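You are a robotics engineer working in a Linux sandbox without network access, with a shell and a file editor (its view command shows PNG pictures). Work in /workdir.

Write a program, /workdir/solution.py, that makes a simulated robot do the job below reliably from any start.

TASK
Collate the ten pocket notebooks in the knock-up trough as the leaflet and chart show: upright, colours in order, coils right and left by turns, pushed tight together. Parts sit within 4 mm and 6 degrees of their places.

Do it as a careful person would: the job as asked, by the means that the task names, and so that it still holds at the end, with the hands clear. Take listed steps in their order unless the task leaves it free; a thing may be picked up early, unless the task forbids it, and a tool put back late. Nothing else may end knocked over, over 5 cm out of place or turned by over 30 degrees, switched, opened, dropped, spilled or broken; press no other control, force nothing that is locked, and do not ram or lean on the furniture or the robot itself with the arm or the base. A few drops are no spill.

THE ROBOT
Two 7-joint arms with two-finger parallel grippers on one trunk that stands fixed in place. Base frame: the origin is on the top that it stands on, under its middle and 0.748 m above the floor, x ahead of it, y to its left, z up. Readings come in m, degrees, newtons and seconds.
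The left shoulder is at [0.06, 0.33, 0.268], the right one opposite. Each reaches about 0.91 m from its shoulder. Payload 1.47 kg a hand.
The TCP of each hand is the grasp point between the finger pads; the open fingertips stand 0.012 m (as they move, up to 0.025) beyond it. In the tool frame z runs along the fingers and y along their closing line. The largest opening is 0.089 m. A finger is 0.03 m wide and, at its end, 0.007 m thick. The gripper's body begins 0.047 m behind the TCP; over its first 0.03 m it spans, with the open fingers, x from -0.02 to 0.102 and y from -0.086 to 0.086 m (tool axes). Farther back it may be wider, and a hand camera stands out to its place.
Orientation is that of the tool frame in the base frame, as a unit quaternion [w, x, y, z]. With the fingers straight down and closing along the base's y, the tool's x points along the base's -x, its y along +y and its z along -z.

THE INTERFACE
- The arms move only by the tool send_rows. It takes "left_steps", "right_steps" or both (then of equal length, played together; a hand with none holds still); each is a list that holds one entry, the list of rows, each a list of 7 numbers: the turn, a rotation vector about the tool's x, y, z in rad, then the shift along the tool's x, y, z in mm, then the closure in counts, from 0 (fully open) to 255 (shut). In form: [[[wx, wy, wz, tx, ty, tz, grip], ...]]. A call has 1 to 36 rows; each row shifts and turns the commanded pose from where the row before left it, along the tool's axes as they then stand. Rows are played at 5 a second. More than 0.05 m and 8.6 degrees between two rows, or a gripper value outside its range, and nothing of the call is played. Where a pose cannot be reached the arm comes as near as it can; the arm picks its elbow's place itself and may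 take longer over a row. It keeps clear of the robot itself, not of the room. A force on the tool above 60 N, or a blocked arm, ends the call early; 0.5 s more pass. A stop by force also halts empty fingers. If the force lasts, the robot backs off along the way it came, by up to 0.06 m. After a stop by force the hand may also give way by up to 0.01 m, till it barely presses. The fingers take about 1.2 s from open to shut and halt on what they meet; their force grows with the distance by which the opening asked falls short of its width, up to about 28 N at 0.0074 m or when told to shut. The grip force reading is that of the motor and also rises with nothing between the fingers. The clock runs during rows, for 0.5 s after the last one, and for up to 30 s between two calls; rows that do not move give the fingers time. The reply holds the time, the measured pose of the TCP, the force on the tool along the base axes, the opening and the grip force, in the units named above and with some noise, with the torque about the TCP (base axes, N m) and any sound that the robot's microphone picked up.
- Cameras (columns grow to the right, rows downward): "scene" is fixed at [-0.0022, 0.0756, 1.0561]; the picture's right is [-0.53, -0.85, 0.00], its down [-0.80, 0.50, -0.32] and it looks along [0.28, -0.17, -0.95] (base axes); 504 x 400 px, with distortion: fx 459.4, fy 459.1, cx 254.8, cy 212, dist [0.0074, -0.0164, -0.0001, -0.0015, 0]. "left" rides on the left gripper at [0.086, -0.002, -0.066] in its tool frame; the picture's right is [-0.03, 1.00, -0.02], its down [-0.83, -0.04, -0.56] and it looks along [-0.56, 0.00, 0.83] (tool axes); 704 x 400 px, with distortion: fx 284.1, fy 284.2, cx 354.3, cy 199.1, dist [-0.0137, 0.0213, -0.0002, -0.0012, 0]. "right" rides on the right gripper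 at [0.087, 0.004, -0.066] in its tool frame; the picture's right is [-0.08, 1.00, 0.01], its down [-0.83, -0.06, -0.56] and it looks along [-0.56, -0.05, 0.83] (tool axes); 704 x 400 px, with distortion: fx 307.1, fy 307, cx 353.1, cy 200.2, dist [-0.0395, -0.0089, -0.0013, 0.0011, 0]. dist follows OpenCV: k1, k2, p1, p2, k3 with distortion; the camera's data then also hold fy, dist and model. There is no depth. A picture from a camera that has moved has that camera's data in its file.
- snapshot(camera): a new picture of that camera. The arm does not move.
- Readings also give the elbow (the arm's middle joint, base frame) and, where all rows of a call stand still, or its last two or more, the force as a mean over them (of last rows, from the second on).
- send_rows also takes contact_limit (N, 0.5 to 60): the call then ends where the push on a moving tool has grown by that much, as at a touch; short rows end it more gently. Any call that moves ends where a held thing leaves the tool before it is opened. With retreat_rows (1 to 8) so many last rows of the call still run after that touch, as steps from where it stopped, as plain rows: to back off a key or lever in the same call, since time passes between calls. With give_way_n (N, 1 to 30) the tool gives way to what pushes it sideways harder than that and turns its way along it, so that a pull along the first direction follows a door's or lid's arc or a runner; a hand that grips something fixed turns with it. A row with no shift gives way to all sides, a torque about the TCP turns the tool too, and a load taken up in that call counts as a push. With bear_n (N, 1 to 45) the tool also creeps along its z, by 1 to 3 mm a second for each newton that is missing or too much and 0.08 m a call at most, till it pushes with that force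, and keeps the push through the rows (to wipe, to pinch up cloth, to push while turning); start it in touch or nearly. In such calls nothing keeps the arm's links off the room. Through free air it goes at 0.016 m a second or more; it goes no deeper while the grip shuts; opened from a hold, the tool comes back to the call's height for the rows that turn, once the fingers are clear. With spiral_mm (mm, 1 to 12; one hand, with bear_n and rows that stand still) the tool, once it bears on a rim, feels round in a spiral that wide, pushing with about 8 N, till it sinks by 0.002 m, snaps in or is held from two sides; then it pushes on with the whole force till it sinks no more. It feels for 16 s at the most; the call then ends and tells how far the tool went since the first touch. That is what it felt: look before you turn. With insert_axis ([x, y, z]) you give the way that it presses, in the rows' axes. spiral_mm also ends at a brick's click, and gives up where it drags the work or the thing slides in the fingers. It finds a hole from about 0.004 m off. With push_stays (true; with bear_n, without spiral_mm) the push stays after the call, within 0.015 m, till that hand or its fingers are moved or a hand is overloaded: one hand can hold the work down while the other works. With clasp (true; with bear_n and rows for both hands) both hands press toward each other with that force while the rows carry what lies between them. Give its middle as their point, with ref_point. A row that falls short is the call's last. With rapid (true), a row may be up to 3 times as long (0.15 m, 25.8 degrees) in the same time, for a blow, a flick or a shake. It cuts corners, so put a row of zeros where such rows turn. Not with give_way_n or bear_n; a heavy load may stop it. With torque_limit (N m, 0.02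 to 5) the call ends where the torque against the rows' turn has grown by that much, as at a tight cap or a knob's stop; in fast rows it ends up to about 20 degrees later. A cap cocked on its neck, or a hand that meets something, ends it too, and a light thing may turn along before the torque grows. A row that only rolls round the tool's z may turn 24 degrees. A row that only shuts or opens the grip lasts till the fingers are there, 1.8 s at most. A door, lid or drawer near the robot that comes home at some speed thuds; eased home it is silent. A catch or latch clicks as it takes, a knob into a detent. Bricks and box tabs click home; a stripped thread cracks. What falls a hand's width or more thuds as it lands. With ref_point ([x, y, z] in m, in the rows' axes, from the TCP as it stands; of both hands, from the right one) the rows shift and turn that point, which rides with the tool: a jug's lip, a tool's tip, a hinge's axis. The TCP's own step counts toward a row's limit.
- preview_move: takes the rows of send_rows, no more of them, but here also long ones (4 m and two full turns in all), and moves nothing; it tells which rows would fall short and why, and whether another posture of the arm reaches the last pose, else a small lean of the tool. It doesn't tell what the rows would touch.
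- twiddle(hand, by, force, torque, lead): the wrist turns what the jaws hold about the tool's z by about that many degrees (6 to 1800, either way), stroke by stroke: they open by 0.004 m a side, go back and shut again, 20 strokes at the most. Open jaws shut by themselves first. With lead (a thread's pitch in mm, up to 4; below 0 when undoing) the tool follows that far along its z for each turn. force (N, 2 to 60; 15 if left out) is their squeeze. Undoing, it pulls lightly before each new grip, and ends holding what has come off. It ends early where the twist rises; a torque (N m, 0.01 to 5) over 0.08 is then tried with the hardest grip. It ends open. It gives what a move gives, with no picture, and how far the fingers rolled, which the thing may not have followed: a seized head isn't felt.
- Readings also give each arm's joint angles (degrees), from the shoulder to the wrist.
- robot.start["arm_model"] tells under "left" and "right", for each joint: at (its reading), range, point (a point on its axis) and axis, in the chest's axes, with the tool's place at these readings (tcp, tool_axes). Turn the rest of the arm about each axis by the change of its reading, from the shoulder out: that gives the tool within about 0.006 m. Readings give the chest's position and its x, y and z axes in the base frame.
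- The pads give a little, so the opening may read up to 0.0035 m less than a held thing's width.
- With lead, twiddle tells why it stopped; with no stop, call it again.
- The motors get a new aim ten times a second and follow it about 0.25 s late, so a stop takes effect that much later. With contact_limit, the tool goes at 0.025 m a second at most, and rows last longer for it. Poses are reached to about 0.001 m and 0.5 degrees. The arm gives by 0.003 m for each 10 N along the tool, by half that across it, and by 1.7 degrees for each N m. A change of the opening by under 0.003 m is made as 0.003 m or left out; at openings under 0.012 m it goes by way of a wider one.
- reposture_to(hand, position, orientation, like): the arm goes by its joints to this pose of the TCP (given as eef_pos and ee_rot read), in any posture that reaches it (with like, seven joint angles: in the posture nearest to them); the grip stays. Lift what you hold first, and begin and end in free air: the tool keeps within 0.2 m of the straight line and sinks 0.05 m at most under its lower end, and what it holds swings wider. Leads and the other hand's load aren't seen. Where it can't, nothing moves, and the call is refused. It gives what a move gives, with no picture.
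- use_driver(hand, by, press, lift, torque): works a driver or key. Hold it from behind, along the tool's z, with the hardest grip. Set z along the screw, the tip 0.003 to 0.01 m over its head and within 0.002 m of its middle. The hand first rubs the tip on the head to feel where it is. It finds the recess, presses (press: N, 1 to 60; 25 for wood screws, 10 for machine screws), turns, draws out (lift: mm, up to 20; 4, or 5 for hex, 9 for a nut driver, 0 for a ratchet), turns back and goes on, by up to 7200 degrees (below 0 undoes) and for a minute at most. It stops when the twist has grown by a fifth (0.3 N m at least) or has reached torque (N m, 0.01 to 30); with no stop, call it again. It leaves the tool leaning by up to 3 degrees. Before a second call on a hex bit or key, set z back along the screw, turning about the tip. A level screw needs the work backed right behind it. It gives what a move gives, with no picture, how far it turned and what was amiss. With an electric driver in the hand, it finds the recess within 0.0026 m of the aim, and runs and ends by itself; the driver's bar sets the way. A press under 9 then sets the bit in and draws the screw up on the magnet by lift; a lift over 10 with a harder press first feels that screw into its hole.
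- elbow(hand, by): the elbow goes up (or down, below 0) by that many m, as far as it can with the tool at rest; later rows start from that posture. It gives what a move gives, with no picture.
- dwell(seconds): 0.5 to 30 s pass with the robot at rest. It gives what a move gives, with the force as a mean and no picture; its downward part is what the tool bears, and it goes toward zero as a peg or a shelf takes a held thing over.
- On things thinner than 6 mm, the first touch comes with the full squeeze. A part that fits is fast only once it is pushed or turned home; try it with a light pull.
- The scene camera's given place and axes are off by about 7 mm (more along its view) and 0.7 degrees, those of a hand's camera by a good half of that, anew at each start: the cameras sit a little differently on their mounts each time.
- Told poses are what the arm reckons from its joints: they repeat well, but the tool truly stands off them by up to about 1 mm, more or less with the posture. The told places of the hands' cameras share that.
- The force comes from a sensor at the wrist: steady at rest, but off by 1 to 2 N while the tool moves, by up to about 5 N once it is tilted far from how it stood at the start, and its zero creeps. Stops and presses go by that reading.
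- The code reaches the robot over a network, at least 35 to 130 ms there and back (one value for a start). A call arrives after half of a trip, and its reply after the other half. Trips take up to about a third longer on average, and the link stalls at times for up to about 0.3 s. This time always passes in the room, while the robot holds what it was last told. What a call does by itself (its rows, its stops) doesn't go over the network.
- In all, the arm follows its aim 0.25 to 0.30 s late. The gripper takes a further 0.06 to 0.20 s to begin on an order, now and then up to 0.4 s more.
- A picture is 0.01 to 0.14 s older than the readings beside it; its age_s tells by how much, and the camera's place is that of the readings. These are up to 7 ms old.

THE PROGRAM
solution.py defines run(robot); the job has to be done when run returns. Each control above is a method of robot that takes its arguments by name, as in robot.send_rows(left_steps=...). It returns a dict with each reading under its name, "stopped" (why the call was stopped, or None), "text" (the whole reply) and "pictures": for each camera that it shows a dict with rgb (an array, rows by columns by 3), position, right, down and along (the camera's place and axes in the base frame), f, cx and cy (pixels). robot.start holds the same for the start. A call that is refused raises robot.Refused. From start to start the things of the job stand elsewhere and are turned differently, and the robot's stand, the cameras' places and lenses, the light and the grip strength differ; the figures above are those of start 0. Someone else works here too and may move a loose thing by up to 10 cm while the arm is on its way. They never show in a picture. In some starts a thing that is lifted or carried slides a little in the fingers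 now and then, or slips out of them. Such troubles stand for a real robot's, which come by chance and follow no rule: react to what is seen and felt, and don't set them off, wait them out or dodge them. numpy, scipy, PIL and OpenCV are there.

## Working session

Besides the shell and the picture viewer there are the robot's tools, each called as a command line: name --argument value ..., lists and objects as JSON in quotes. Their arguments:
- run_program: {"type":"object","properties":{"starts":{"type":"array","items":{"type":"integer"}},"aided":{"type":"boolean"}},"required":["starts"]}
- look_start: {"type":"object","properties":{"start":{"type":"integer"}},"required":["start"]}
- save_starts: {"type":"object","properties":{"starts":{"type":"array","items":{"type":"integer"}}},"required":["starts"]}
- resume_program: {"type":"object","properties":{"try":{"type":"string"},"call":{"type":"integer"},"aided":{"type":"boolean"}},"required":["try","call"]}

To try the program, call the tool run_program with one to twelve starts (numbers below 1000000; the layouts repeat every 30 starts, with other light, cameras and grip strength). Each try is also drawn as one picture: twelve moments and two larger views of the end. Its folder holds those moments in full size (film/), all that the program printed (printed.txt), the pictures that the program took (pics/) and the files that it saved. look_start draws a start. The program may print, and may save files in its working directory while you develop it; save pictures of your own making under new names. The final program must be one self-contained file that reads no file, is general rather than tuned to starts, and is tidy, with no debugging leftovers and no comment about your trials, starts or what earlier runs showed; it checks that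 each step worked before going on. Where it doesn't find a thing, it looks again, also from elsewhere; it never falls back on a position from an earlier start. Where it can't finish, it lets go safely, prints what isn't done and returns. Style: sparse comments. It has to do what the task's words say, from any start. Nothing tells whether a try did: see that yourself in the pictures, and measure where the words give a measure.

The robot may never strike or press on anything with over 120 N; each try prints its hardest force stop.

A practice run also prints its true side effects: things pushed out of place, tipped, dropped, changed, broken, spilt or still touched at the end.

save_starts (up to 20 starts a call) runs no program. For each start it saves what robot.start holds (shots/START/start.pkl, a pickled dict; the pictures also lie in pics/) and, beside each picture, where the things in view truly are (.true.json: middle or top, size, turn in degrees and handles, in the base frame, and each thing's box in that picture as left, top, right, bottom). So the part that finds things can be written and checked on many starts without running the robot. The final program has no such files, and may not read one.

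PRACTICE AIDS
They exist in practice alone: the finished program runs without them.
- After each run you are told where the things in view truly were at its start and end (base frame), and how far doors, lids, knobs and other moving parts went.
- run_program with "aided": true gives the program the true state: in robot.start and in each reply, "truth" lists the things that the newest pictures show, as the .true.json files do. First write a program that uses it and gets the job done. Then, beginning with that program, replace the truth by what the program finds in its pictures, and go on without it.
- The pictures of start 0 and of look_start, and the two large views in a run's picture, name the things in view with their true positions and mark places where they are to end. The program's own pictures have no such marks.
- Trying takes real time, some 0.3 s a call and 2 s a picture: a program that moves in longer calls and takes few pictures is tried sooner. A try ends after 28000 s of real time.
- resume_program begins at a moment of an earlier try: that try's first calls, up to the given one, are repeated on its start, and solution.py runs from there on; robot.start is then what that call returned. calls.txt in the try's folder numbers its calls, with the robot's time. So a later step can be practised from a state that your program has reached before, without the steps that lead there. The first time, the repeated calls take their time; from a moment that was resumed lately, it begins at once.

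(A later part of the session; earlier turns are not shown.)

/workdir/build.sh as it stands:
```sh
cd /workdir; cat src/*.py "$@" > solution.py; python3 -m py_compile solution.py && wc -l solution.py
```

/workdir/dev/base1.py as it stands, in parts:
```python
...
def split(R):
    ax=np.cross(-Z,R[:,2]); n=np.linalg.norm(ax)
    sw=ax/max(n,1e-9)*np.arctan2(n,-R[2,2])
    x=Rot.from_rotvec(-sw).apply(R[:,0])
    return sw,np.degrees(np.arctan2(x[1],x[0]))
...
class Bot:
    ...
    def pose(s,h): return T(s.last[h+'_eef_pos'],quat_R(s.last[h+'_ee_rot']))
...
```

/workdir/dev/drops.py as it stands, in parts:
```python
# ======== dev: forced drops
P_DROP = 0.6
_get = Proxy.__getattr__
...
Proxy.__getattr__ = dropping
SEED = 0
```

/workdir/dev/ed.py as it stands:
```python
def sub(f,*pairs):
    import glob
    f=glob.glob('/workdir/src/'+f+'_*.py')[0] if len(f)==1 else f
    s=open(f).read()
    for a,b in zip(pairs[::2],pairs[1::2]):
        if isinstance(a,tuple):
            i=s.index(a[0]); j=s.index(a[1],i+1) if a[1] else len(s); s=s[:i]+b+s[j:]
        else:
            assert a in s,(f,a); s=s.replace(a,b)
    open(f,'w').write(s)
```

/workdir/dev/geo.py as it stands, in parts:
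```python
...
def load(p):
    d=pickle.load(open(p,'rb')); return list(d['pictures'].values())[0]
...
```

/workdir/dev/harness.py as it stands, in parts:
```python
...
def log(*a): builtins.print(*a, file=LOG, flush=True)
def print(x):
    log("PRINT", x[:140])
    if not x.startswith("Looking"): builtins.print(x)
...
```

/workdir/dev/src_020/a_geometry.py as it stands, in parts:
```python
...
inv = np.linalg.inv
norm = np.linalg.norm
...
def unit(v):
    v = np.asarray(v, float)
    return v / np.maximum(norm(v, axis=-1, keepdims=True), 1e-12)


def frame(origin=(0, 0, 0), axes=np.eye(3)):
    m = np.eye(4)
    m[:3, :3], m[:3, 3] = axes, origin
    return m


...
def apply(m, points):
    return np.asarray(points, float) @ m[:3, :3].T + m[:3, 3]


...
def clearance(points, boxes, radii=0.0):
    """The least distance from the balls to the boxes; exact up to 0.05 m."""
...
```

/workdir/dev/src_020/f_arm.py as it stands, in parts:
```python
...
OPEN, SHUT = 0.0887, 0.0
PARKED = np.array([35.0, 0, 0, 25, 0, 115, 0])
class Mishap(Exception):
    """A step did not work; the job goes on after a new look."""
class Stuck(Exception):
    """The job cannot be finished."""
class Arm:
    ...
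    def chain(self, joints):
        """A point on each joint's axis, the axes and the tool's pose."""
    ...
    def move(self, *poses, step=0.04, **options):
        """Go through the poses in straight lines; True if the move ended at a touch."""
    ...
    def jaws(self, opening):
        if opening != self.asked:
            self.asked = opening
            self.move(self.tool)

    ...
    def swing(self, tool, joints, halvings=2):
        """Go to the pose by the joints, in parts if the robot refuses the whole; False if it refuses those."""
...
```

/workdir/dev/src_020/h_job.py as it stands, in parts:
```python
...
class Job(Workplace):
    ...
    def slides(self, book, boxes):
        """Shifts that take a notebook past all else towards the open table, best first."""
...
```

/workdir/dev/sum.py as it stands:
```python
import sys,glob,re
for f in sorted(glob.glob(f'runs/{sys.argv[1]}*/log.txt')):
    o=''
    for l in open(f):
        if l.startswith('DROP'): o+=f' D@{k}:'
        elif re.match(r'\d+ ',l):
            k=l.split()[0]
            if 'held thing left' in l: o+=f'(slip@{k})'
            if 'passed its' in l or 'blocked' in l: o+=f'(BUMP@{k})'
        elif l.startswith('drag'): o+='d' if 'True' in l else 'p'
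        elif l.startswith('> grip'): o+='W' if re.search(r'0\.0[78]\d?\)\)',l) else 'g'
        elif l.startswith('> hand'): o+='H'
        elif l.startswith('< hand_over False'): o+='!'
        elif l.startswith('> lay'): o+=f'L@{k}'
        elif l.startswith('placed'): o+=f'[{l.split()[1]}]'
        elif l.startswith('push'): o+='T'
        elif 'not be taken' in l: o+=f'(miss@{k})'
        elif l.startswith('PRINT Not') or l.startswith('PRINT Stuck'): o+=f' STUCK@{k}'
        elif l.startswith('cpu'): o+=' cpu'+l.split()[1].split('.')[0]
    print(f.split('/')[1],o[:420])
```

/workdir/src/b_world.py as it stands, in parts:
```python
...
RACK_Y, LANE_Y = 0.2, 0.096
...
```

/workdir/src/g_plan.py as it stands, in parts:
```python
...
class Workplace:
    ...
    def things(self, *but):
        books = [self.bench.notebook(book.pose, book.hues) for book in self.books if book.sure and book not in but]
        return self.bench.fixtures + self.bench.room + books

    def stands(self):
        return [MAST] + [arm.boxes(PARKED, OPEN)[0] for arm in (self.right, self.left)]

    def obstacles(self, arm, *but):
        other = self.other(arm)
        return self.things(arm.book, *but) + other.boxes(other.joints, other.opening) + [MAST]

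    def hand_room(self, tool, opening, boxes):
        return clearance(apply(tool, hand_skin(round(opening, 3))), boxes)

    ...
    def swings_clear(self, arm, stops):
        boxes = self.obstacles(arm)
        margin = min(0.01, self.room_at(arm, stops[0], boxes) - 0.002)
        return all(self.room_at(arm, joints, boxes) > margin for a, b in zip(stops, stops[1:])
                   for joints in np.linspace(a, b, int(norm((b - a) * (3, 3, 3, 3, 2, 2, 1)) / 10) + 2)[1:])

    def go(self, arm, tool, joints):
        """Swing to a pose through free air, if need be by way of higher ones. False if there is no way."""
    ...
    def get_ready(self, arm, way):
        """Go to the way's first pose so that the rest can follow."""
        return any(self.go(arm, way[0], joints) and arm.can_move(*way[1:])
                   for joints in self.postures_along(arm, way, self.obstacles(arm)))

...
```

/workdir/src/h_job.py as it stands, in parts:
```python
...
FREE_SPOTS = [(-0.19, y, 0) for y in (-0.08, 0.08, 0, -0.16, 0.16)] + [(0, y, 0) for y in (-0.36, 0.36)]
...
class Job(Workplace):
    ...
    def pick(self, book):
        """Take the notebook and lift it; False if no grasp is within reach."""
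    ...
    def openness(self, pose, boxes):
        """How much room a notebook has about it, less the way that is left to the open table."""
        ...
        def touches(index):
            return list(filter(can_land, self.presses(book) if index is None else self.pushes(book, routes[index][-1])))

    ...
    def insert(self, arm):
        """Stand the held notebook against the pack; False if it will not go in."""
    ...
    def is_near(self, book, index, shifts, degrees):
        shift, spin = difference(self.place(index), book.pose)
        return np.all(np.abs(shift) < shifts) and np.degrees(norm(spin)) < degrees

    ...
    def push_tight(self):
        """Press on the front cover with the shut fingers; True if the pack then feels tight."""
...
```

```bash
cd /workdir && cat > dev/t12.py <<'EOF'
import glob,re,numpy as np
np.set_printoptions(suppress=True,linewidth=200)
ok={'r':[],'l':[]}; bad={'r':set(),'l':set()}
for f in glob.glob('runs/0[0-2]*/log.txt'):
    for l in open(f):
        m=re.match(r'\d+ reposture_to (\w)\w+ \[(.*?)\] REFUSED',l)
        if m and len(m[2].split())==7: bad[m[1]].add(tuple(map(float,m[2].split())))
        m=re.match(r'\d+ repost (\w) [\d.]+ \[.*?\] \[(.*?)\]',l)
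        if m and len(m[2].split())==7: ok[m[1]].append(list(map(float,m[2].split())))
for h in 'rl':
    O=np.array(ok[h]); print(h,len(O),O.min(0),O.max(0),np.percentile(O,[1,99],axis=0))
    B=np.array(sorted(bad[h])); out=[]
    for b in B:
        if np.abs(O-b).max(1).min()>3 and all(np.abs(b-o).max()>12 for o in out): out.append(b)
    print(np.array(out))
EOF
python3 dev/t12.py; python3 -c "
import pickle; d=pickle.load(open('/workdir/shots/0/start.pkl','rb'))['arm_model']['right']; print(d['range'],d['point'][0],d['axis'][0])"
```

```text
r 3550 [-165.  -98.  -44.   21. -150.  -81. -167.] [163.  70.  39. 177. 145. 132. 170.] [[ -97.53  -68.    -36.     24.    -63.      7.   -164.  ]
 [  95.51   44.     36.    175.     76.    117.    164.  ]]
[[-166.   31.  -35.  146.  -19.   79.  146.]
 [-145.  -27.   35.  150.   15.  119.  119.]
 [-142.   -9.   35.  157.   15.   96.  136.]
 [-129.  -20.   26.  148.   14.  110.  131.]
 [-108.  -22.    0.  150.   12.  116.  144.]
 [-107.   -8.    0.  157.   12.   95.  140.]
 [ -73.   -9.  -35.  157.   10.   94.  144.]
 [ -72.  -28.  -35.  151.    9.  113.  158.]
 [ -70.  -24.    0.  147.    6.  113.  122.]
 [ -36.  -30.   -1.  175.   73.   77.  -94.]
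 [ -30.  -62.   26.  177.   73.   69.  -11.]
 [ -28.  -71.   35.  177.   73.   66.   14.]
 [ -25.  -70.   35.  166.   37.  109.   68.]
 [ -22.  -46.   35.  174.   77.   59.  146.]
 [  -5.  -63.   18.  157.   28.  109.   85.]
 [  -3.  -47.   34.  176.   67.   42.   31.]
 [   3.  -34.   18.  176.   90.   37.  -22.]
 [   6.  -43.   35.  175.   68.   36.   15.]
 [   6.  -43.   35.  175.   68.   36.   45.]
 [   8.  -40.   35.  176.   70.   31.  -46.]
 [  15.  -40.   35.  173.   85.   14. -120.]
 [  17.  -58.    0.  169.   18.   89.   99.]
 [  21.  -55.   27.  159.   36.   96.  150.]
 [  25.  -38.   35.  174.   90.   42.  157.]
 [  43.   -3.    0.  115.   19.  106.   99.]
 [  52.  -31.    0.  175.   70.   -1. -125.]]
l 358 [ -40.  -77.  -37.   23.  -40.   36. -160.] [121.  59.  38. 175.  96. 144. 165.] [[ -23.43  -68.    -27.58   24.    -23.72   37.57 -146.86]
 [  98.03   43.72   35.43  175.     93.43  116.    165.  ]]
[[ -37.  -65.   35.  174.   83.  123. -145.]
 [ -37.  -65.   35.  174.   83.  123.   35.]
 [ -36.  -56.   35.  174.   84.  123.  -60.]
 [ -36.  -56.   35.  174.   84.  123.  120.]
 [  12.   -5.   35.  106.   11.   96.  166.]
 [  13.  -38.   -0.  145.   85.   93. -163.]
 [  13.  -25.    0.  155.   89.   97. -144.]
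 [  13.   -8.    0.  157.   87.   96. -163.]
 [  13.   -1.   35.   85.   10.  112.  170.]
 [  25.  -49.    0.  145.   68.   59. -100.]
 [  27.  -48.    0.  157.   77.   53. -115.]
 [  48.   -1.    0.   85.   10.  112.  171.]
 [  86.   -5.  -35.  106.    7.   95.  171.]]
[[-175.0, 175.0], [-116.0, 118.0], [-175.0, 175.0], [-3.0, 181.0], [-175.0, 175.0], [-95.0, 178.0], [-175.0, 175.0]] [0.06, -0.33, 0.0] [0.0, 0.0, 1.0]
```

```bash
cd /workdir && cat > dev/placed.py <<'EOF'
import glob,re,sys,numpy as np
np.set_printoptions(suppress=True,linewidth=200,precision=1)
R=[];N=[]
for f in sorted(glob.glob(f'runs/{sys.argv[1]}*/log.txt')):
    for l in open(f):
        if l.startswith('placed'): R.append(list(map(float,re.search(r'\[(.*)\]',l)[1].split()))); N.append((f.split('/')[1],l.split()[1]))
R=np.array(R); print(len(R)); print(np.percentile(R,[0,2,10,50,90,98,100],axis=0))
for r,n in zip(R,N):
    if (np.abs(r)>(3,3,2.5,70,70,70)).any(): print(n,r)
EOF
python3 dev/placed.py '0[12]'; grep -h "^push" runs/01[2-9]*/log.txt runs/02*/log.txt | awk '{printf "%s %.1f; ", $(NF-1), $NF*1000}'
```

```text
247
[[ -8.2  -3.7  -1.  -51.7 -85.2 -66.8]
 [ -2.2  -2.1  -0.6 -18.9 -44.6 -31.5]
 [ -1.3  -1.4  -0.2  -8.4 -21.2 -12.9]
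 [  0.    0.    0.5  -1.3   1.5  -0.7]
 [  0.8   1.1   1.4   2.7  26.    9.7]
 [  1.6   1.9   2.5   8.8  60.7  19.6]
 [  3.    3.6   6.7  30.  217.1 159.3]]
('011_start12', '0') [ 3.  -0.   3.3  3.9 23.5  2.2]
('011_start25', '0') [ 2.3 -0.7  3.3 -5.6 16.3  9.9]
('012_start31', '1') [ -0.   -1.1   3.2 -47.5  -2.4 -54.5]
('012_start32', '1') [ -0.6  -2.4   3.  -44.7   2.1 -57.5]
('012_start32', '2') [  2.6   0.2   0.2  -0.2 -77.7  -3. ]
('012_start41', '2') [  1.6  -0.5  -0.4  -5.6 -85.2   3. ]
('015_start11', '1') [ -8.2   0.4  -0.6  -0.7 217.1  -1.7]
('015_start11', '2') [  0.8   0.2  -0.5  -5.9 -76.9   7.9]
('020_start1', '3') [ -1.8  -3.7   1.1  30.  -25.7 159.3]
('020_start12', '1') [ -3.4  -0.9   0.1  -3.  101.8  -9.8]
('020_start6', '5') [ -3.8  -1.8   2.1  -2.6 -11.5  47.1]
('020_start7', '1') [-3.5  3.6  6.7 10.8 60.3 -9.6]
True -1.7; True -1.8; True -2.7; True -2.9; True -1.3; True -2.5; True -2.0; True -2.5; True -2.3; True -1.9; True -3.8; True -2.1; True -2.3; False -2.7; True -2.7; True -2.4; True -1.2; True -2.3; True -2.2; 
```

```bash
cd /workdir && cat > /tmp/e.py <<'EOF'
import sys; sys.path.insert(0,'dev')
from ed import sub
sub('f','(8, 4, 8, 4, 8, 4, 8)','(8, 4, 8, 8, 8, 4, 8)',
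 ('        if self.book and self.asked == SHUT and (','            self.bumps += 1'),
'''        emptied = "left the tool" in stopped
        if self.book and self.asked == SHUT and (emptied or self.opening < 0.003):
            self.book.sure, self.book.fell, self.book = False, True, None
            raise Mishap("a notebook slipped out of the fingers")
        if stopped and not (may_touch or emptied):
''')
sub('g','''            if abs(approach[0]) > (0.45 if beyond > 0 else 0.95):
''','''            corner = z - 0.015 * np.sign(approach[2].round(2))
            if abs(approach[0]) > (0.45 if beyond > 0 else 0.95) and abs(corner) < 47 * bench.mm:
''',
 '''    """`sure` is False while it may lie elsewhere than at `pose`."""''','''    """`sure` is False while it may lie elsewhere than at `pose`; `fell`, till it is set down again."""''',
 'self.pose, self.hues, self.sure = pose, hues, True','self.pose, self.hues, self.sure, self.fell = pose, hues, True, False',
 ('        for detour in ([], down','    def postures_along'),
'''        detours = [], down, up, up + down, up + turn_last + down, up + turn_first + down, up + [PARKED] + down
        clear = (stops for stops in detours if self.swings_clear(arm, [arm.joints, *stops, joints]))
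        return any(all(arm.swing(arm.chain(stop)[2], stop) for stop in stops) and arm.swing(tool, joints)
                   for stops in itertools.islice(clear, 3))

    def set_jaws(self, arm, opening):
        """Open or shut the empty hand, further back if there is no room for that where it is."""
        boxes, sweep = self.things(), np.linspace(arm.asked, opening, 5)
        for tool in (arm.tool @ frame(-back * Z) for back in (0, 0.03, 0.06, 0.09)):
            if min(self.hand_room(tool, width, boxes) for width in sweep) > 0.008:
                if norm(tool - arm.tool) > 0.01:
                    arm.move(tool, contact_limit=8)
                break
        arm.jaws(opening)

''',
 '                arm.jaws(SHUT)\n','                self.set_jaws(arm, SHUT)\n',
 '''            if self.hand_room(tool, OPEN, self.obstacles(arm)) > 0.012 and self.go(arm, tool, joints):
''','''            room = min(self.hand_room(tool, opening, self.obstacles(arm)) for opening in (OPEN, OPEN / 2, SHUT))
            if room > 0.012 and self.go(arm, tool, joints):
''')
sub('h','''            arm.jaws(grasp.opening)
            if self.get_ready(arm, way_in + way_up)''','''            self.set_jaws(arm, grasp.opening)
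            if self.get_ready(arm, way_in + way_up)''',
 ('        y, lanes = (inv(','    def openness'),'''        y = apply(inv(self.bench.pose), book.pose[:3, 3])[1]
        aside = (np.copysign(LANE_Y, y) - y) * self.bench.pose[:3, 1]
        lane = [*np.linspace(0, aside, int(norm(aside) / 0.01) + 2)[1:], *aside + lines[0]]
        return [list(itertools.takewhile(is_free, route)) for route in [lane, *lines]]

''',
 ('        tried = [how for','            for tool in touches('),'''        def is_new(pressing, shift):
            return not any(norm(spot - book.pose[:3, 3]) < 0.015 and pressed == pressing and way @ unit(shift) > 0.9
                           for spot, pressed, way in book.slides)

        # A push is surer than a drag, which depends on the pads' grip, but it cannot go round a corner.
        options = [(self.openness(frame(shift) @ book.pose, boxes) - 0.05 * norm(shift) - 0.01 * pressing,
                    pressing, index, length)
                   for index, route in enumerate(routes) for length, shift in enumerate(route[1:], 2)
                   for pressing in (True, False) if (pressing or index) and is_new(pressing, shift)]
        for _, pressing, index, length in sorted(options, reverse=True):
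            shifts = routes[index][:length]
''',
 'book.slides.append((book.pose[:3, 3], (pressing, index)))','book.slides.append((book.pose[:3, 3], pressing, unit(shifts[-1])))',
 '''        book.sure = False
        arm.move(arm.tool @ frame(-0.04 * Z), step=0.008)''','''        book.sure = book.fell = False
        arm.move(arm.tool @ frame(-0.04 * Z), step=0.008)''',
 '''        for spot, tilt, heading, end in itertools.product(FREE_SPOTS,''','''        spots = sorted(FREE_SPOTS, key=lambda spot: -clearance(apply(self.bench.pose, [spot]), self.stands(), 0.1))
        for spot, tilt, heading, end in itertools.product(spots,''',
 '''            if self.is_near(book, index, (0.02, 0.005, 0.008), 20):
''','''            if (book.fell or not self.is_near(book, index, (0.02, 0.005, 0.0045), 20)) and self.pick(book):
                return
            if self.is_near(book, index, (0.02, 0.005, 0.008), 20):
''',
 '''            if self.pick(book):
                return
            if book.astray''','''            if book.astray''',
 '(-0.02, 0), (0.006, 0))]','(-0.02, 0), (0.008, 0))]','@ trough[:3, 0] - 0.006','@ trough[:3, 0] - 0.008',
 '''        else:
            return self.push_tight()
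        return False
''','''        elif any(self.push_tight() for _ in range(3)):
            return True
        else:
            raise Stuck("the pack does not close up")
        return False
''')
EOF
python3 /tmp/e.py; sh build.sh; cat dev/t5.py; (timeout 570 python3 dev/t5.py $(seq 0 14) > /tmp/o1 2>&1 &); timeout 570 python3 dev/t5.py $(seq 15 29) > /tmp/o2 2>&1; cut -c1-150 /tmp/o1 /tmp/o2
```

```text
1378 solution.py
from fake import *
from multiprocessing import Pool
class S:
    def __init__(s,*a): pass
    def find(s,p): return p,True
lib.Search=S
def one(n):
    LOGS.clear(); t=time.time(); r,j=fake_job(n)
    v=[len(j.look(*x)) for x in SURVEY+SURROUNDS]+[len(j.look(CHART_EYES[0],(0.27,-0.225,0.215),[Z]))]
    pt=j.push_tight; j.push_tight=lambda:pt() or True; ho=j.hand_over; j.hand_over=lambda a:(LOGS.append(('grip','H',0)),ho(a))[1]
    sw=r.reposture_to; hi=[]
    def rp(hand,position,**k):
        if getattr(j,hand).book: hi.append(position[2])
        return sw(hand,position,**k)
    r.reposture_to=rp
    try: j.collate(); j.withdraw(); e=''
    except (Stuck,AssertionError) as x: e=str(x)+str(len(j.pack))
    return f"{n} {''.join(map(str,v))} {' '.join(l[1][0]+str(l[2]).rstrip('0.') for l in LOGS if l[0]=='grip')} {[l[1] for l in LOGS if l[0]=='push']} {len(hi)} {max(hi):.2f} {round(r.t)} cpu {round(time.time()-t)} {e}"
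with Pool(2) as p:
    for x in p.imap(one,[int(a) for a in sys.argv[1:]] or range(30)): print(x)
15 1111111111 r r r r r r r r r r [40] 10 0.30 179 cpu 13 
16 1111111101 r r r r r r r r r0.3 r0.3 [40] 10 0.31 190 cpu 15 
17 1111111111 r r r r r r r r r r0.3 [40] 10 0.33 184 cpu 12 
18 1111111111 r r r r r0.3 r r r r0.3 r0.3 [40] 10 0.32 183 cpu 30 
19 1111111111 r r r r r r r r r r [40] 10 0.31 195 cpu 12 
20 1111111111 r r r r r r r r r0.3 r0.3 [40] 10 0.33 198 cpu 23 
21 1111111111 r r r r r r r r r r [40] 10 0.30 172 cpu 12 
22 1111111111 r r r r r r r r r r [40] 10 0.30 191 cpu 12 
23 1111111111 r r r r r0.3 r r r r r [40] 10 0.34 195 cpu 34 
24 1111111111 r r r r r0.3 r r r r r [40] 10 0.33 196 cpu 18 
25 1111111101 r r r r r r r0.3 r r0.3 l0.3 [40] 10 0.32 192 cpu 24 
26 1111111111 r r r r r r r r r0.3 r0.3 [40] 10 0.32 191 cpu 18 
27 1111111111 r r r r r r r r r r [40] 10 0.31 186 cpu 16 
28 1111111111 r r r r r r r r r r [40] 10 0.30 194 cpu 19 
29 1111111111 r r r r r r r r r r [40] 10 0.33 193 cpu 22 
```

```bash
cd /workdir && sleep 20; cut -c1-150 /tmp/o1; sed -i 's/^SEED = 0/SEED = 1/; s/^P_DROP = 0.6/P_DROP = 0.45/' dev/drops.py; sh build.sh dev/harness.py dev/drops.py
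```

```text
0 1111111111 r r r1.3 r r1.7 r r r r r [40] 10 0.32 199 cpu 45 
1 1111111111 r r r r r r r r r r [40] 10 0.29 190 cpu 12 
2 1111111111 r r r r r0.3 l r r r r [40] 10 0.30 198 cpu 59 
3 1111111111 r r r r r0.3 r r r r r [40] 10 0.33 178 cpu 25 
4 1111111001 r r r r r0.3 r r r r r [40] 10 0.32 173 cpu 24 
5 1111111111 r r r r r r r r r r [40] 10 0.31 190 cpu 17 
6 1111111111 r r r0.3 r r0.3 r r r r r [40] 10 0.32 194 cpu 44 
7 1111111111 r r r r r r r r r r [40] 10 0.32 175 cpu 12 
8 1111111111 r r r0.3 r r1.7 r r r r r [40] 12 0.76 222 cpu 24 
9 1111111111 r r r r r r r r r0.3 r0.3 [40] 10 0.34 195 cpu 12 
10 1111111111 r r r0.3 r r0.3 r r r r r [40] 10 0.32 201 cpu 13 
11 1111111111 r r r r r r r r r r [40] 10 0.30 178 cpu 7 
12 1111111111 r r0.3 r1.3 r r1.7 l r r r r [40] 10 0.32 216 cpu 23 
13 1111111111 r r r r r0.3 r r r r r [40] 10 0.34 194 cpu 18 
14 1111111111 r r r r r r r0.3 r0.3 r0.3 l0.3 [40] 10 0.32 188 cpu 15 
1464 solution.py
```

run_program --starts '[15,16,17,18,19,20,21,22,23,26]' --aided true

```text
start 15: the program ran to its end; ended at 549 s after 313 calls; force stops 0; side effects: none; picture: runs/025_start15/film.png
truly, at the start (base frame, m): pocket notebook middle [0.229, 0.18, 0.063], turned -78.0 degrees; pocket notebook middle [0.266, 0.188, 0.063], turned -78.0 degrees; pocket notebook middle [0.303, 0.196, 0.063], turned -78.0 degrees; pocket notebook middle [0.155, 0.163, 0.063], turned -78.0 degrees; pocket notebook middle [0.241, -0.227, 0.063], turned -78.0 degrees; pocket notebook middle [0.278, -0.219, 0.063], turned -78.0 degrees; pocket notebook middle [0.316, -0.211, 0.063], turned -78.0 degrees; pocket notebook middle [0.353, -0.203, 0.063], turned -78.0 degrees; pocket notebook middle [0.192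, 0.172, 0.063], turned -78.0 degrees; pocket notebook middle [0.39, -0.194, 0.063], turned -78.0 degrees; leaflet middle [0.491, 0.233, 0.211], turned -78.0 degrees; collating chart middle [0.582, -0.177, 0.212], turned -78.0 degrees
truly, at the end (base frame, m): pocket notebook middle [0.266, -0.016, 0.092], turned -78.0 degrees; pocket notebook middle [0.273, -0.015, 0.089], turned 102.0 degrees; pocket notebook middle [0.28, -0.013, 0.087], turned -78.0 degrees; pocket notebook middle [0.252, -0.02, 0.097], turned -78.0 degrees; pocket notebook middle [0.287, -0.011, 0.084], turned 102.0 degrees; pocket notebook middle [0.301, -0.009, 0.079], turned 102.0 degrees; pocket notebook middle [0.308, -0.008, 0.076], turned -78.0 degrees; pocket notebook middle [0.315, -0.007, 0.074], turned 102.0 degrees; pocket notebook middle [0.259, -0.018, 0.094], turned 102.0 degrees; pocket notebook middle [0.294, -0.01, 0.082], turned -78.0 degrees

start 16: the program ran to its end; ended at 211 s after 74 calls; force stops 0; side effects: ten pink was dropped, not set down; picture: runs/025_start16/film.png
truly, at the start (base frame, m): pocket notebook middle [0.235, 0.254, 0.068], turned -76.0 degrees; pocket notebook middle [0.272, 0.263, 0.068], turned -76.0 degrees; pocket notebook middle [0.31, 0.273, 0.068], turned -76.0 degrees; pocket notebook middle [0.159, 0.235, 0.068], turned -76.0 degrees; pocket notebook middle [0.256, -0.153, 0.068], turned -76.0 degrees; pocket notebook middle [0.293, -0.144, 0.068], turned -76.0 degrees; pocket notebook middle [0.331, -0.134, 0.068], turned -76.0 degrees; pocket notebook middle [0.369, -0.125, 0.068], turned -76.0 degrees; pocket notebook middle [0.197, 0.244, 0.068], turned -76.0 degrees; pocket notebook middle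 [0.407, -0.116, 0.068], turned -76.0 degrees; leaflet middle [0.495, 0.313, 0.211], turned -76.0 degrees; collating chart middle [0.597, -0.094, 0.216], turned -76.0 degrees
truly, at the end (base frame, m): pocket notebook middle [0.235, 0.254, 0.068], turned -76.0 degrees; pocket notebook middle [0.272, 0.263, 0.068], turned -76.0 degrees; pocket notebook middle [0.31, 0.273, 0.068], turned -76.0 degrees; pocket notebook middle [0.159, 0.235, 0.068], turned -76.0 degrees; pocket notebook middle [0.256, -0.153, 0.068], turned -76.0 degrees; pocket notebook middle [0.293, -0.144, 0.068], turned -76.0 degrees; pocket notebook middle [0.331, -0.134, 0.068], turned -76.0 degrees; pocket notebook middle [0.38, 0.106, 0.009], turned 99.0 degrees; pocket notebook middle [0.197, 0.244, 0.068], turned -76.0 degrees; pocket notebook middle [0.407, -0.116, 0.068], turned -76.0 degrees
Not done: a notebook that slipped away was not found; 0 of 10 notebooks are in the pack.

start 17: the program ran to its end; ended at 512 s after 281 calls; force stops 0; side effects: none; picture: runs/025_start17/film.png
truly, at the start (base frame, m): pocket notebook middle [0.221, 0.183, 0.073], turned -78.0 degrees; pocket notebook middle [0.262, 0.192, 0.073], turned -78.0 degrees; pocket notebook middle [0.303, 0.201, 0.073], turned -78.0 degrees; pocket notebook middle [0.139, 0.165, 0.073], turned -78.0 degrees; pocket notebook middle [0.225, -0.226, 0.073], turned -78.0 degrees; pocket notebook middle [0.266, -0.217, 0.073], turned -78.0 degrees; pocket notebook middle [0.307, -0.208, 0.073], turned -78.0 degrees; pocket notebook middle [0.348, -0.199, 0.073], turned -78.0 degrees; pocket notebook middle [0.18, 0.174, 0.073], turned -78.0 degrees; pocket notebook middle [0.389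, -0.19, 0.073], turned -78.0 degrees; leaflet middle [0.495, 0.231, 0.207], turned -78.0 degrees; collating chart middle [0.576, -0.175, 0.205], turned -78.0 degrees
truly, at the end (base frame, m): pocket notebook middle [0.26, -0.013, 0.105], turned -78.0 degrees; pocket notebook middle [0.268, -0.012, 0.103], turned 102.0 degrees; pocket notebook middle [0.276, -0.012, 0.1], turned -78.0 degrees; pocket notebook middle [0.244, -0.017, 0.111], turned -78.0 degrees; pocket notebook middle [0.283, -0.007, 0.097], turned 102.0 degrees; pocket notebook middle [0.299, -0.005, 0.091], turned 102.0 degrees; pocket notebook middle [0.306, -0.004, 0.088], turned -78.0 degrees; pocket notebook middle [0.314, -0.001, 0.085], turned 102.0 degrees; pocket notebook middle [0.252, -0.014, 0.108], turned 102.0 degrees; pocket notebook middle [0.291, -0.007, 0.094], turned -78.0 degrees

start 18: the program ran to its end; ended at 596 s after 343 calls; force stops 0; side effects: none; picture: runs/025_start18/film.png
truly, at the start (base frame, m): pocket notebook middle [0.219, 0.181, 0.071], turned -82.0 degrees; pocket notebook middle [0.259, 0.187, 0.071], turned -82.0 degrees; pocket notebook middle [0.299, 0.193, 0.071], turned -82.0 degrees; pocket notebook middle [0.139, 0.169, 0.071], turned -82.0 degrees; pocket notebook middle [0.198, -0.226, 0.071], turned -82.0 degrees; pocket notebook middle [0.238, -0.22, 0.071], turned -82.0 degrees; pocket notebook middle [0.278, -0.214, 0.071], turned -82.0 degrees; pocket notebook middle [0.318, -0.208, 0.071], turned -82.0 degrees; pocket notebook middle [0.179, 0.175, 0.071], turned -82.0 degrees; pocket notebook middle [0.358, -0.202, 0.071], turned -82.0 degrees; collating chart middle [0.549, -0.199, 0.209], turned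 -82.0 degrees; leaflet middle [0.487, 0.216, 0.211], turned -82.0 degrees
truly, at the end (base frame, m): pocket notebook middle [0.245, -0.017, 0.102], turned -82.0 degrees; pocket notebook middle [0.252, -0.015, 0.1], turned 98.0 degrees; pocket notebook middle [0.26, -0.013, 0.097], turned -82.0 degrees; pocket notebook middle [0.229, -0.02, 0.108], turned -82.0 degrees; pocket notebook middle [0.267, -0.012, 0.094], turned 98.0 degrees; pocket notebook middle [0.282, -0.01, 0.089], turned 98.0 degrees; pocket notebook middle [0.29, -0.009, 0.086], turned -82.0 degrees; pocket notebook middle [0.297, -0.008, 0.083], turned 98.0 degrees; pocket notebook middle [0.237, -0.017, 0.105], turned 98.0 degrees; pocket notebook middle [0.275, -0.011, 0.091], turned -82.0 degrees

start 19: the program ran to its end; ended at 1580 s after 723 calls; force stops 0; side effects: none; picture: runs/025_start19/film.png
truly, at the start (base frame, m): pocket notebook middle [0.36, 0.18, 0.066], turned -93.0 degrees; pocket notebook middle [0.398, 0.178, 0.066], turned -93.0 degrees; pocket notebook middle [0.437, 0.175, 0.066], turned -93.0 degrees; pocket notebook middle [0.283, 0.184, 0.066], turned -93.0 degrees; pocket notebook middle [0.26, -0.215, 0.066], turned -93.0 degrees; pocket notebook middle [0.299, -0.218, 0.066], turned -93.0 degrees; pocket notebook middle [0.337, -0.22, 0.066], turned -93.0 degrees; pocket notebook middle [0.376, -0.222, 0.066], turned -93.0 degrees; pocket notebook middle [0.321, 0.182, 0.066], turned -93.0 degrees; pocket notebook middle [0.414, -0.224, 0.066], turned -93.0 degrees; collating chart middle [0.608, -0.259, 0.209], turned -93.0 degrees; leaflet middle [0.631, 0.17, 0.208], turned -93.0 degrees
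truly, at the end (base frame, m): pocket notebook middle [0.342, -0.02, 0.096], turned -93.0 degrees; pocket notebook middle [0.349, -0.021, 0.093], turned 87.0 degrees; pocket notebook middle [0.356, -0.019, 0.091], turned -93.0 degrees; pocket notebook middle [0.327, -0.02, 0.101], turned -93.0 degrees; pocket notebook middle [0.363, -0.022, 0.088], turned 87.0 degrees; pocket notebook middle [0.378, -0.021, 0.083], turned 87.0 degrees; pocket notebook middle [0.385, -0.022, 0.08], turned -93.0 degrees; pocket notebook middle [0.392, -0.023, 0.077], turned 87.0 degrees; pocket notebook middle [0.334, -0.019, 0.099], turned 87.0 degrees; pocket notebook middle [0.371, -0.021, 0.085], turned -93.0 degrees

start 20: the program ran to its end; ended at 1268 s after 488 calls; force stops 0; side effects: ten pink was dropped, not set down; picture: runs/025_start20/film.png
truly, at the start (base frame, m): pocket notebook middle [0.225, 0.213, 0.07], turned -78.0 degrees; pocket notebook middle [0.267, 0.222, 0.07], turned -78.0 degrees; pocket notebook middle [0.308, 0.231, 0.07], turned -78.0 degrees; pocket notebook middle [0.142, 0.195, 0.07], turned -78.0 degrees; pocket notebook middle [0.228, -0.196, 0.07], turned -78.0 degrees; pocket notebook middle [0.269, -0.187, 0.07], turned -78.0 degrees; pocket notebook middle [0.311, -0.178, 0.07], turned -78.0 degrees; pocket notebook middle [0.353, -0.168, 0.07], turned -78.0 degrees; pocket notebook middle [0.183, 0.204, 0.07], turned -78.0 degrees; pocket notebook middle [0.394, -0.159, 0.07], turned -78.0 degrees; leaflet middle [0.481, 0.278, 0.201], turned -77.0 degrees; collating chart middle [0.577, -0.145, 0.191], turned -78.0 degrees
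truly, at the end (base frame, m): pocket notebook middle [0.316, 0.027, 0.082], turned 102.0 degrees; pocket notebook middle [0.269, 0.016, 0.099], turned 102.0 degrees; pocket notebook middle [0.277, 0.019, 0.097], turned -78.0 degrees; pocket notebook middle [0.142, 0.195, 0.07], turned -78.0 degrees; pocket notebook middle [0.285, 0.02, 0.094], turned 102.0 degrees; pocket notebook middle [0.3, 0.024, 0.088], turned 102.0 degrees; pocket notebook middle [0.308, 0.028, 0.085], turned -78.0 degrees; pocket notebook middle [0.388, -0.052, 0.005], turned 96.0 degrees; pocket notebook middle [0.183, 0.204, 0.07], turned -78.0 degrees; pocket notebook middle [0.292, 0.023, 0.091], turned -78.0 degrees
Not done: the next notebook cannot be grasped; 7 of 10 notebooks are in the pack.

start 21: the program ran to its end; ended at 710 s after 364 calls; force stops 0; side effects: none; picture: runs/025_start21/film.png
truly, at the start (base frame, m): pocket notebook middle [0.284, 0.187, 0.06], turned -76.0 degrees; pocket notebook middle [0.321, 0.197, 0.06], turned -76.0 degrees; pocket notebook middle [0.359, 0.206, 0.06], turned -76.0 degrees; pocket notebook middle [0.21, 0.169, 0.06], turned -76.0 degrees; pocket notebook middle [0.307, -0.219, 0.06], turned -76.0 degrees; pocket notebook middle [0.344, -0.21, 0.06], turned -76.0 degrees; pocket notebook middle [0.381, -0.201, 0.06], turned -76.0 degrees; pocket notebook middle [0.418, -0.192, 0.06], turned -76.0 degrees; pocket notebook middle [0.247, 0.178, 0.06], turned -76.0 degrees; pocket notebook middle [0.455, -0.182, 0.06], turned -76.0 degrees; leaflet middle [0.551, 0.25, 0.201], turned -76.0 degrees; collating chart middle [0.646, -0.161, 0.191], turned -76.0 degrees
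truly, at the end (base frame, m): pocket notebook middle [0.326, -0.009, 0.089], turned -76.0 degrees; pocket notebook middle [0.333, -0.007, 0.086], turned 104.0 degrees; pocket notebook middle [0.34, -0.004, 0.084], turned -76.0 degrees; pocket notebook middle [0.312, -0.012, 0.094], turned -76.0 degrees; pocket notebook middle [0.348, -0.004, 0.081], turned 104.0 degrees; pocket notebook middle [0.362, -0.001, 0.076], turned 104.0 degrees; pocket notebook middle [0.368, 0.003, 0.073], turned -76.0 degrees; pocket notebook middle [0.375, 0.005, 0.071], turned 104.0 degrees; pocket notebook middle [0.32, -0.011, 0.092], turned 104.0 degrees; pocket notebook middle [0.354, 0.0, 0.079], turned -76.0 degrees

start 22: the program ran to its end; ended at 1311 s after 539 calls; force stops 0; side effects: ten blue was dropped, not set down; picture: runs/025_start22/film.png
truly, at the start (base frame, m): pocket notebook middle [0.326, 0.225, 0.065], turned -99.0 degrees; pocket notebook middle [0.364, 0.219, 0.065], turned -99.0 degrees; pocket notebook middle [0.401, 0.214, 0.065], turned -99.0 degrees; pocket notebook middle [0.25, 0.237, 0.065], turned -99.0 degrees; pocket notebook middle [0.19, -0.159, 0.065], turned -99.0 degrees; pocket notebook middle [0.227, -0.164, 0.065], turned -99.0 degrees; pocket notebook middle [0.265, -0.17, 0.065], turned -99.0 degrees; pocket notebook middle [0.303, -0.176, 0.065], turned -99.0 degrees; pocket notebook middle [0.288, 0.231, 0.065], turned -99.0 degrees; pocket notebook middle [0.34, -0.182, 0.065], turned -99.0 degrees; collating chart middle [0.525, -0.236, 0.211], turned -99.0 degrees; leaflet middle [0.589, 0.18, 0.203], turned -99.0 degrees
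truly, at the end (base frame, m): pocket notebook middle [0.289, 0.029, 0.094], turned -99.0 degrees; pocket notebook middle [0.296, 0.029, 0.091], turned 81.0 degrees; pocket notebook middle [0.303, 0.025, 0.089], turned -99.0 degrees; pocket notebook middle [0.275, 0.032, 0.099], turned -99.0 degrees; pocket notebook middle [0.31, 0.024, 0.086], turned 81.0 degrees; pocket notebook middle [0.324, 0.022, 0.081], turned 81.0 degrees; pocket notebook middle [0.332, 0.021, 0.078], turned -99.0 degrees; pocket notebook middle [0.339, 0.019, 0.076], turned 81.0 degrees; pocket notebook middle [0.282, 0.03, 0.097], turned 81.0 degrees; pocket notebook middle [0.318, 0.025, 0.084], turned -99.0 degrees

start 23: the program ran to its end; ended at 1168 s after 482 calls; force stops 0; side effects: none; picture: runs/025_start23/film.png
truly, at the start (base frame, m): pocket notebook middle [0.365, 0.17, 0.078], turned -101.0 degrees; pocket notebook middle [0.407, 0.162, 0.078], turned -101.0 degrees; pocket notebook middle [0.449, 0.154, 0.078], turned -101.0 degrees; pocket notebook middle [0.28, 0.186, 0.078], turned -101.0 degrees; pocket notebook middle [0.203, -0.206, 0.078], turned -101.0 degrees; pocket notebook middle [0.246, -0.214, 0.078], turned -101.0 degrees; pocket notebook middle [0.288, -0.223, 0.078], turned -101.0 degrees; pocket notebook middle [0.331, -0.231, 0.078], turned -101.0 degrees; pocket notebook middle [0.322, 0.178, 0.078], turned -101.0 degrees; pocket notebook middle [0.373, -0.239, 0.078], turned -101.0 degrees; collating chart middle [0.556, -0.298, 0.208], turned -100.0 degrees; leaflet middle [0.629, 0.114, 0.206], turned -101.0 degrees
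truly, at the end (base frame, m): pocket notebook middle [0.365, 0.17, 0.078], turned -101.0 degrees; pocket notebook middle [0.37, -0.035, 0.093], turned -101.0 degrees; pocket notebook middle [0.338, -0.028, 0.105], turned -101.0 degrees; pocket notebook middle [0.28, 0.186, 0.078], turned -101.0 degrees; pocket notebook middle [0.346, -0.029, 0.102], turned 79.0 degrees; pocket notebook middle [0.362, -0.034, 0.096], turned 79.0 degrees; pocket notebook middle [0.439, -0.154, 0.027], turned 91.0 degrees; pocket notebook middle [0.378, -0.037, 0.09], turned 79.0 degrees; pocket notebook middle [0.322, 0.178, 0.078], turned -101.0 degrees; pocket notebook middle [0.354, -0.033, 0.099], turned -101.0 degrees
Not done: the next notebook cannot be grasped; 6 of 10 notebooks are in the pack.

start 26: the program ran to its end; ended at 895 s after 405 calls; force stops 0; side effects: ten orange was dropped, not set down; picture: runs/025_start26/film.png
truly, at the start (base frame, m): pocket notebook middle [0.213, 0.192, 0.068], turned -76.0 degrees; pocket notebook middle [0.253, 0.202, 0.068], turned -76.0 degrees; pocket notebook middle [0.293, 0.212, 0.068], turned -76.0 degrees; pocket notebook middle [0.132, 0.173, 0.068], turned -76.0 degrees; pocket notebook middle [0.225, -0.216, 0.068], turned -76.0 degrees; pocket notebook middle [0.266, -0.206, 0.068], turned -76.0 degrees; pocket notebook middle [0.306, -0.197, 0.068], turned -76.0 degrees; pocket notebook middle [0.347, -0.187, 0.068], turned -76.0 degrees; pocket notebook middle [0.172, 0.183, 0.068], turned -76.0 degrees; pocket notebook middle [0.387, -0.177, 0.068], turned -76.0 degrees; leaflet middle [0.473, 0.25, 0.208], turned -76.0 degrees; collating chart middle [0.572, -0.158, 0.21],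 turned -76.0 degrees
truly, at the end (base frame, m): pocket notebook middle [0.252, -0.005, 0.101], turned -76.0 degrees; pocket notebook middle [0.26, -0.003, 0.098], turned 104.0 degrees; pocket notebook middle [0.268, -0.001, 0.095], turned -76.0 degrees; pocket notebook middle [0.132, 0.173, 0.068], turned -76.0 degrees; pocket notebook middle [0.275, 0.003, 0.092], turned 104.0 degrees; pocket notebook middle [0.29, 0.005, 0.086], turned 104.0 degrees; pocket notebook middle [0.298, 0.006, 0.084], turned -76.0 degrees; pocket notebook middle [0.305, 0.009, 0.081], turned 104.0 degrees; pocket notebook middle [0.296, 0.122, 0.01], turned -76.0 degrees; pocket notebook middle [0.283, 0.003, 0.089], turned -76.0 degrees
Not done: the next notebook cannot be grasped; 8 of 10 notebooks are in the pack.
```

```bash
cd /workdir && python3 dev/sum.py 025; for n in 20 23 26; do echo == $n; grep -E "^(< LOC|drag|< slide)" runs/025_start$n/log.txt | tail -14 | cut -c1-68 | paste - -; done; grep -E "^find" runs/025_start16/log.txt; grep -A22 "^DROP" runs/025_start22/log.txt | grep -E "DROP|LOC|placed|pick" | cut -c1-80
```

```text
025_start15 g[0]g(slip@44)g[1]g[2]g[3]g D@133:g[4]g[5]g[6]g D@213:WHgHg[7]g[8]g[9]T cpu44
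025_start16 g D@26: STUCK@73 cpu114
025_start17 g[0]g[1]g[2]g[3]g[4]g[5]g D@140:WHg[6]g[7]g D@211:gHg[8]g[9]T cpu44
025_start18 g[0]g[1]g[2]g D@83:g[3]g[4]g D@146:gHgHg[5]g[6]g[7]g[8]g[9]T cpu36
025_start19 g[0]g[1]Tg D@69:ddpdddddWH(slip@271)pg[2]g D@356:g[3]g[4]g D@428:WH(slip@461)g[5]g D@504:WHg[6]g[7]g D@578:gHgg[8]g(slip@675)g(slip@690)g[9]T cpu342
025_start20 g D@26:dpddg[0]gp[1]gp[2]g[3]g[4]g D@270:[5]g[6]W(slip@333)ppdddddd STUCK@487 cpu360
025_start21 g[0]g[1]Tg[2]Tg[3]g D@138:WHg[4]g D@191:WHg[5]g[6]g[7]g[8]g D@315:g[9]T cpu83
025_start22 g[0]g[1]Tg[2]g[3]g D@107:dppdddWHg[4]g[5]g[6]g D@357:WHgp[7]gp[8]g D@504:[9]T cpu344
025_start23 g[0]g D@45:pdddpdpg[1]g[2]g[3]g D@271:gHg[4]g D@336:WHg[5]ddpp STUCK@481 cpu291
025_start26 g D@26:WHgHg[0]g[1]g[2]g[3]g[4]g[5]g[6]g[7]g D@224:pdddddpd STUCK@404 cpu199
== 20
< LOC [104. -93.   1.] n [ 0.  -0.2  1. ] head [ 1.  -0.1 -0. ] err 	drag True 12 [19.3 -5.2  0. ]
< slide True cpu 8	< LOC [124. -94.   0.] n [ 0.1 -0.   1. ] head [ 1.  -0.1 -0.1] err 
drag True 23 [-17.3  10.    0. ]	< LOC [116. -86.   1.] n [ 0.1 -0.   1. ] head [ 1.  -0.1 -0.1] err 
drag True 10 [ 14.1 -14.1   0. ]	< slide True cpu 8
< LOC [122. -88.   1.] n [ 0.1 -0.   1. ] head [ 1.  -0.  -0.1] err 	drag True 3 [-17.3 -10.    0. ]
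< LOC [109. -94.   1.] n [ 0.  -0.2  1. ] head [ 1.  0. -0.] err (ar	drag True 23 [-17.3  10.    0. ]
< slide True cpu 9	< LOC [104. -93.   1.] n [-0.  -0.2  1. ] head [ 1.  -0.1 -0. ] err 
== 23
< LOC [26. -1. 88.] n [ 0.9 -0.  -0.4] head [0.4 0.  0.9] err (array	< LOC [ 80. -69.  41.] n [ 0.1 -1.   0.2] head [ 1.   0.1 -0. ] err 
< LOC [19.  2. 91.] n [-0.9 -0.   0.4] head [0.4 0.  0.9] err (array	< LOC [121.  30. 109.] n [-0.6 -0.  -0.8] head [ 0.8  0.  -0.6] err 
< LOC [11.  2. 93.] n [ 0.9  0.  -0.4] head [0.4 0.  0.9] err (array	drag True 0 [-290.    14.6    0. ]
< LOC [ 129. -113.   14.] n [0.  0.5 0.8] head [ 1. -0. -0.] err (ar	drag True 23 [-34.6  20.    0. ]
< LOC [ 129. -113.   14.] n [0.  0.5 0.8] head [ 1. -0. -0.] err (ar	drag False 21 [-10.   17.3   0. ]
< LOC [ 124. -109.   15.] n [-0.1  0.6  0.8] head [ 1.   0.1 -0. ] e	drag False 16 [14.1 14.1  0. ]
< LOC [ 133. -104.   15.] n [-0.1  0.6  0.8] head [ 1.   0.2 -0. ] e	< slide False cpu 0
== 26
< LOC [ 67. 113.   6.] n [-0.   0.3 -0.9] head [ 1. -0. -0.] err (ar	drag True 9 [ 10.  -17.3   0. ]
< slide True cpu 11	< LOC [ 66. 113.   6.] n [-0.   0.3 -0.9] head [ 1. -0. -0.] err (ar
drag True 11 [ 26. -15.   0.]	< slide True cpu 12
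< LOC [ 66. 112.   6.] n [-0.   0.3 -0.9] head [ 1. -0. -0.] err (ar	drag False 12 [19.3 -5.2  0. ]
< slide True cpu 8	< LOC [ 67. 112.   6.] n [-0.   0.3 -0.9] head [ 1. -0. -0.] err (ar
drag True 13 [20. -0.  0.]	< slide True cpu 10
< LOC [ 67. 113.   5.] n [-0.   0.3 -0.9] head [ 1. -0. -0.] err (ar	< slide False cpu 9
find 3 0.68 1.77 [-4.1 -2.3 -1.  -1.5]
find 6 0.57 6.41 [-6.1 -7.2 -3.4 -1.9]
find 11 0.58 7.04 [-7.8 -7.3 -3.4 -2.7]
find 14 0.59 11.91 [ -3.8  -4.8 -10.4 -11.1]
find 17 0.58 11.89 [ -4.   -5.7 -13.1 -11.4]
find 20 0.59 16.98 [ -5.7  -7.3 -17.1 -15.4]
find 20 0.59 16.98 [ -5.7  -7.3 -17.1 -15.4]
find 23 0.64 22.66 [ -8.4  -6.5 -17.8 -19.4]
find 23 0.64 22.66 [ -8.4  -6.5 -17.8 -19.4]
DROP 0.09 5
< LOC [  25. -113.   -1.] n [ 0.  -0.1 -1. ] head [ 1.   0.1 -0. ] err (array([ 
> pick 120  
< pick False cpu 7
DROP 0.19 2
< LOC [ 66. 130.  24.] n [ 0.   0.3 -0.9] head [0.6 0.8 0.3] err (array([ 2.2, -
> pick 370  
DROP 0.95 0
```

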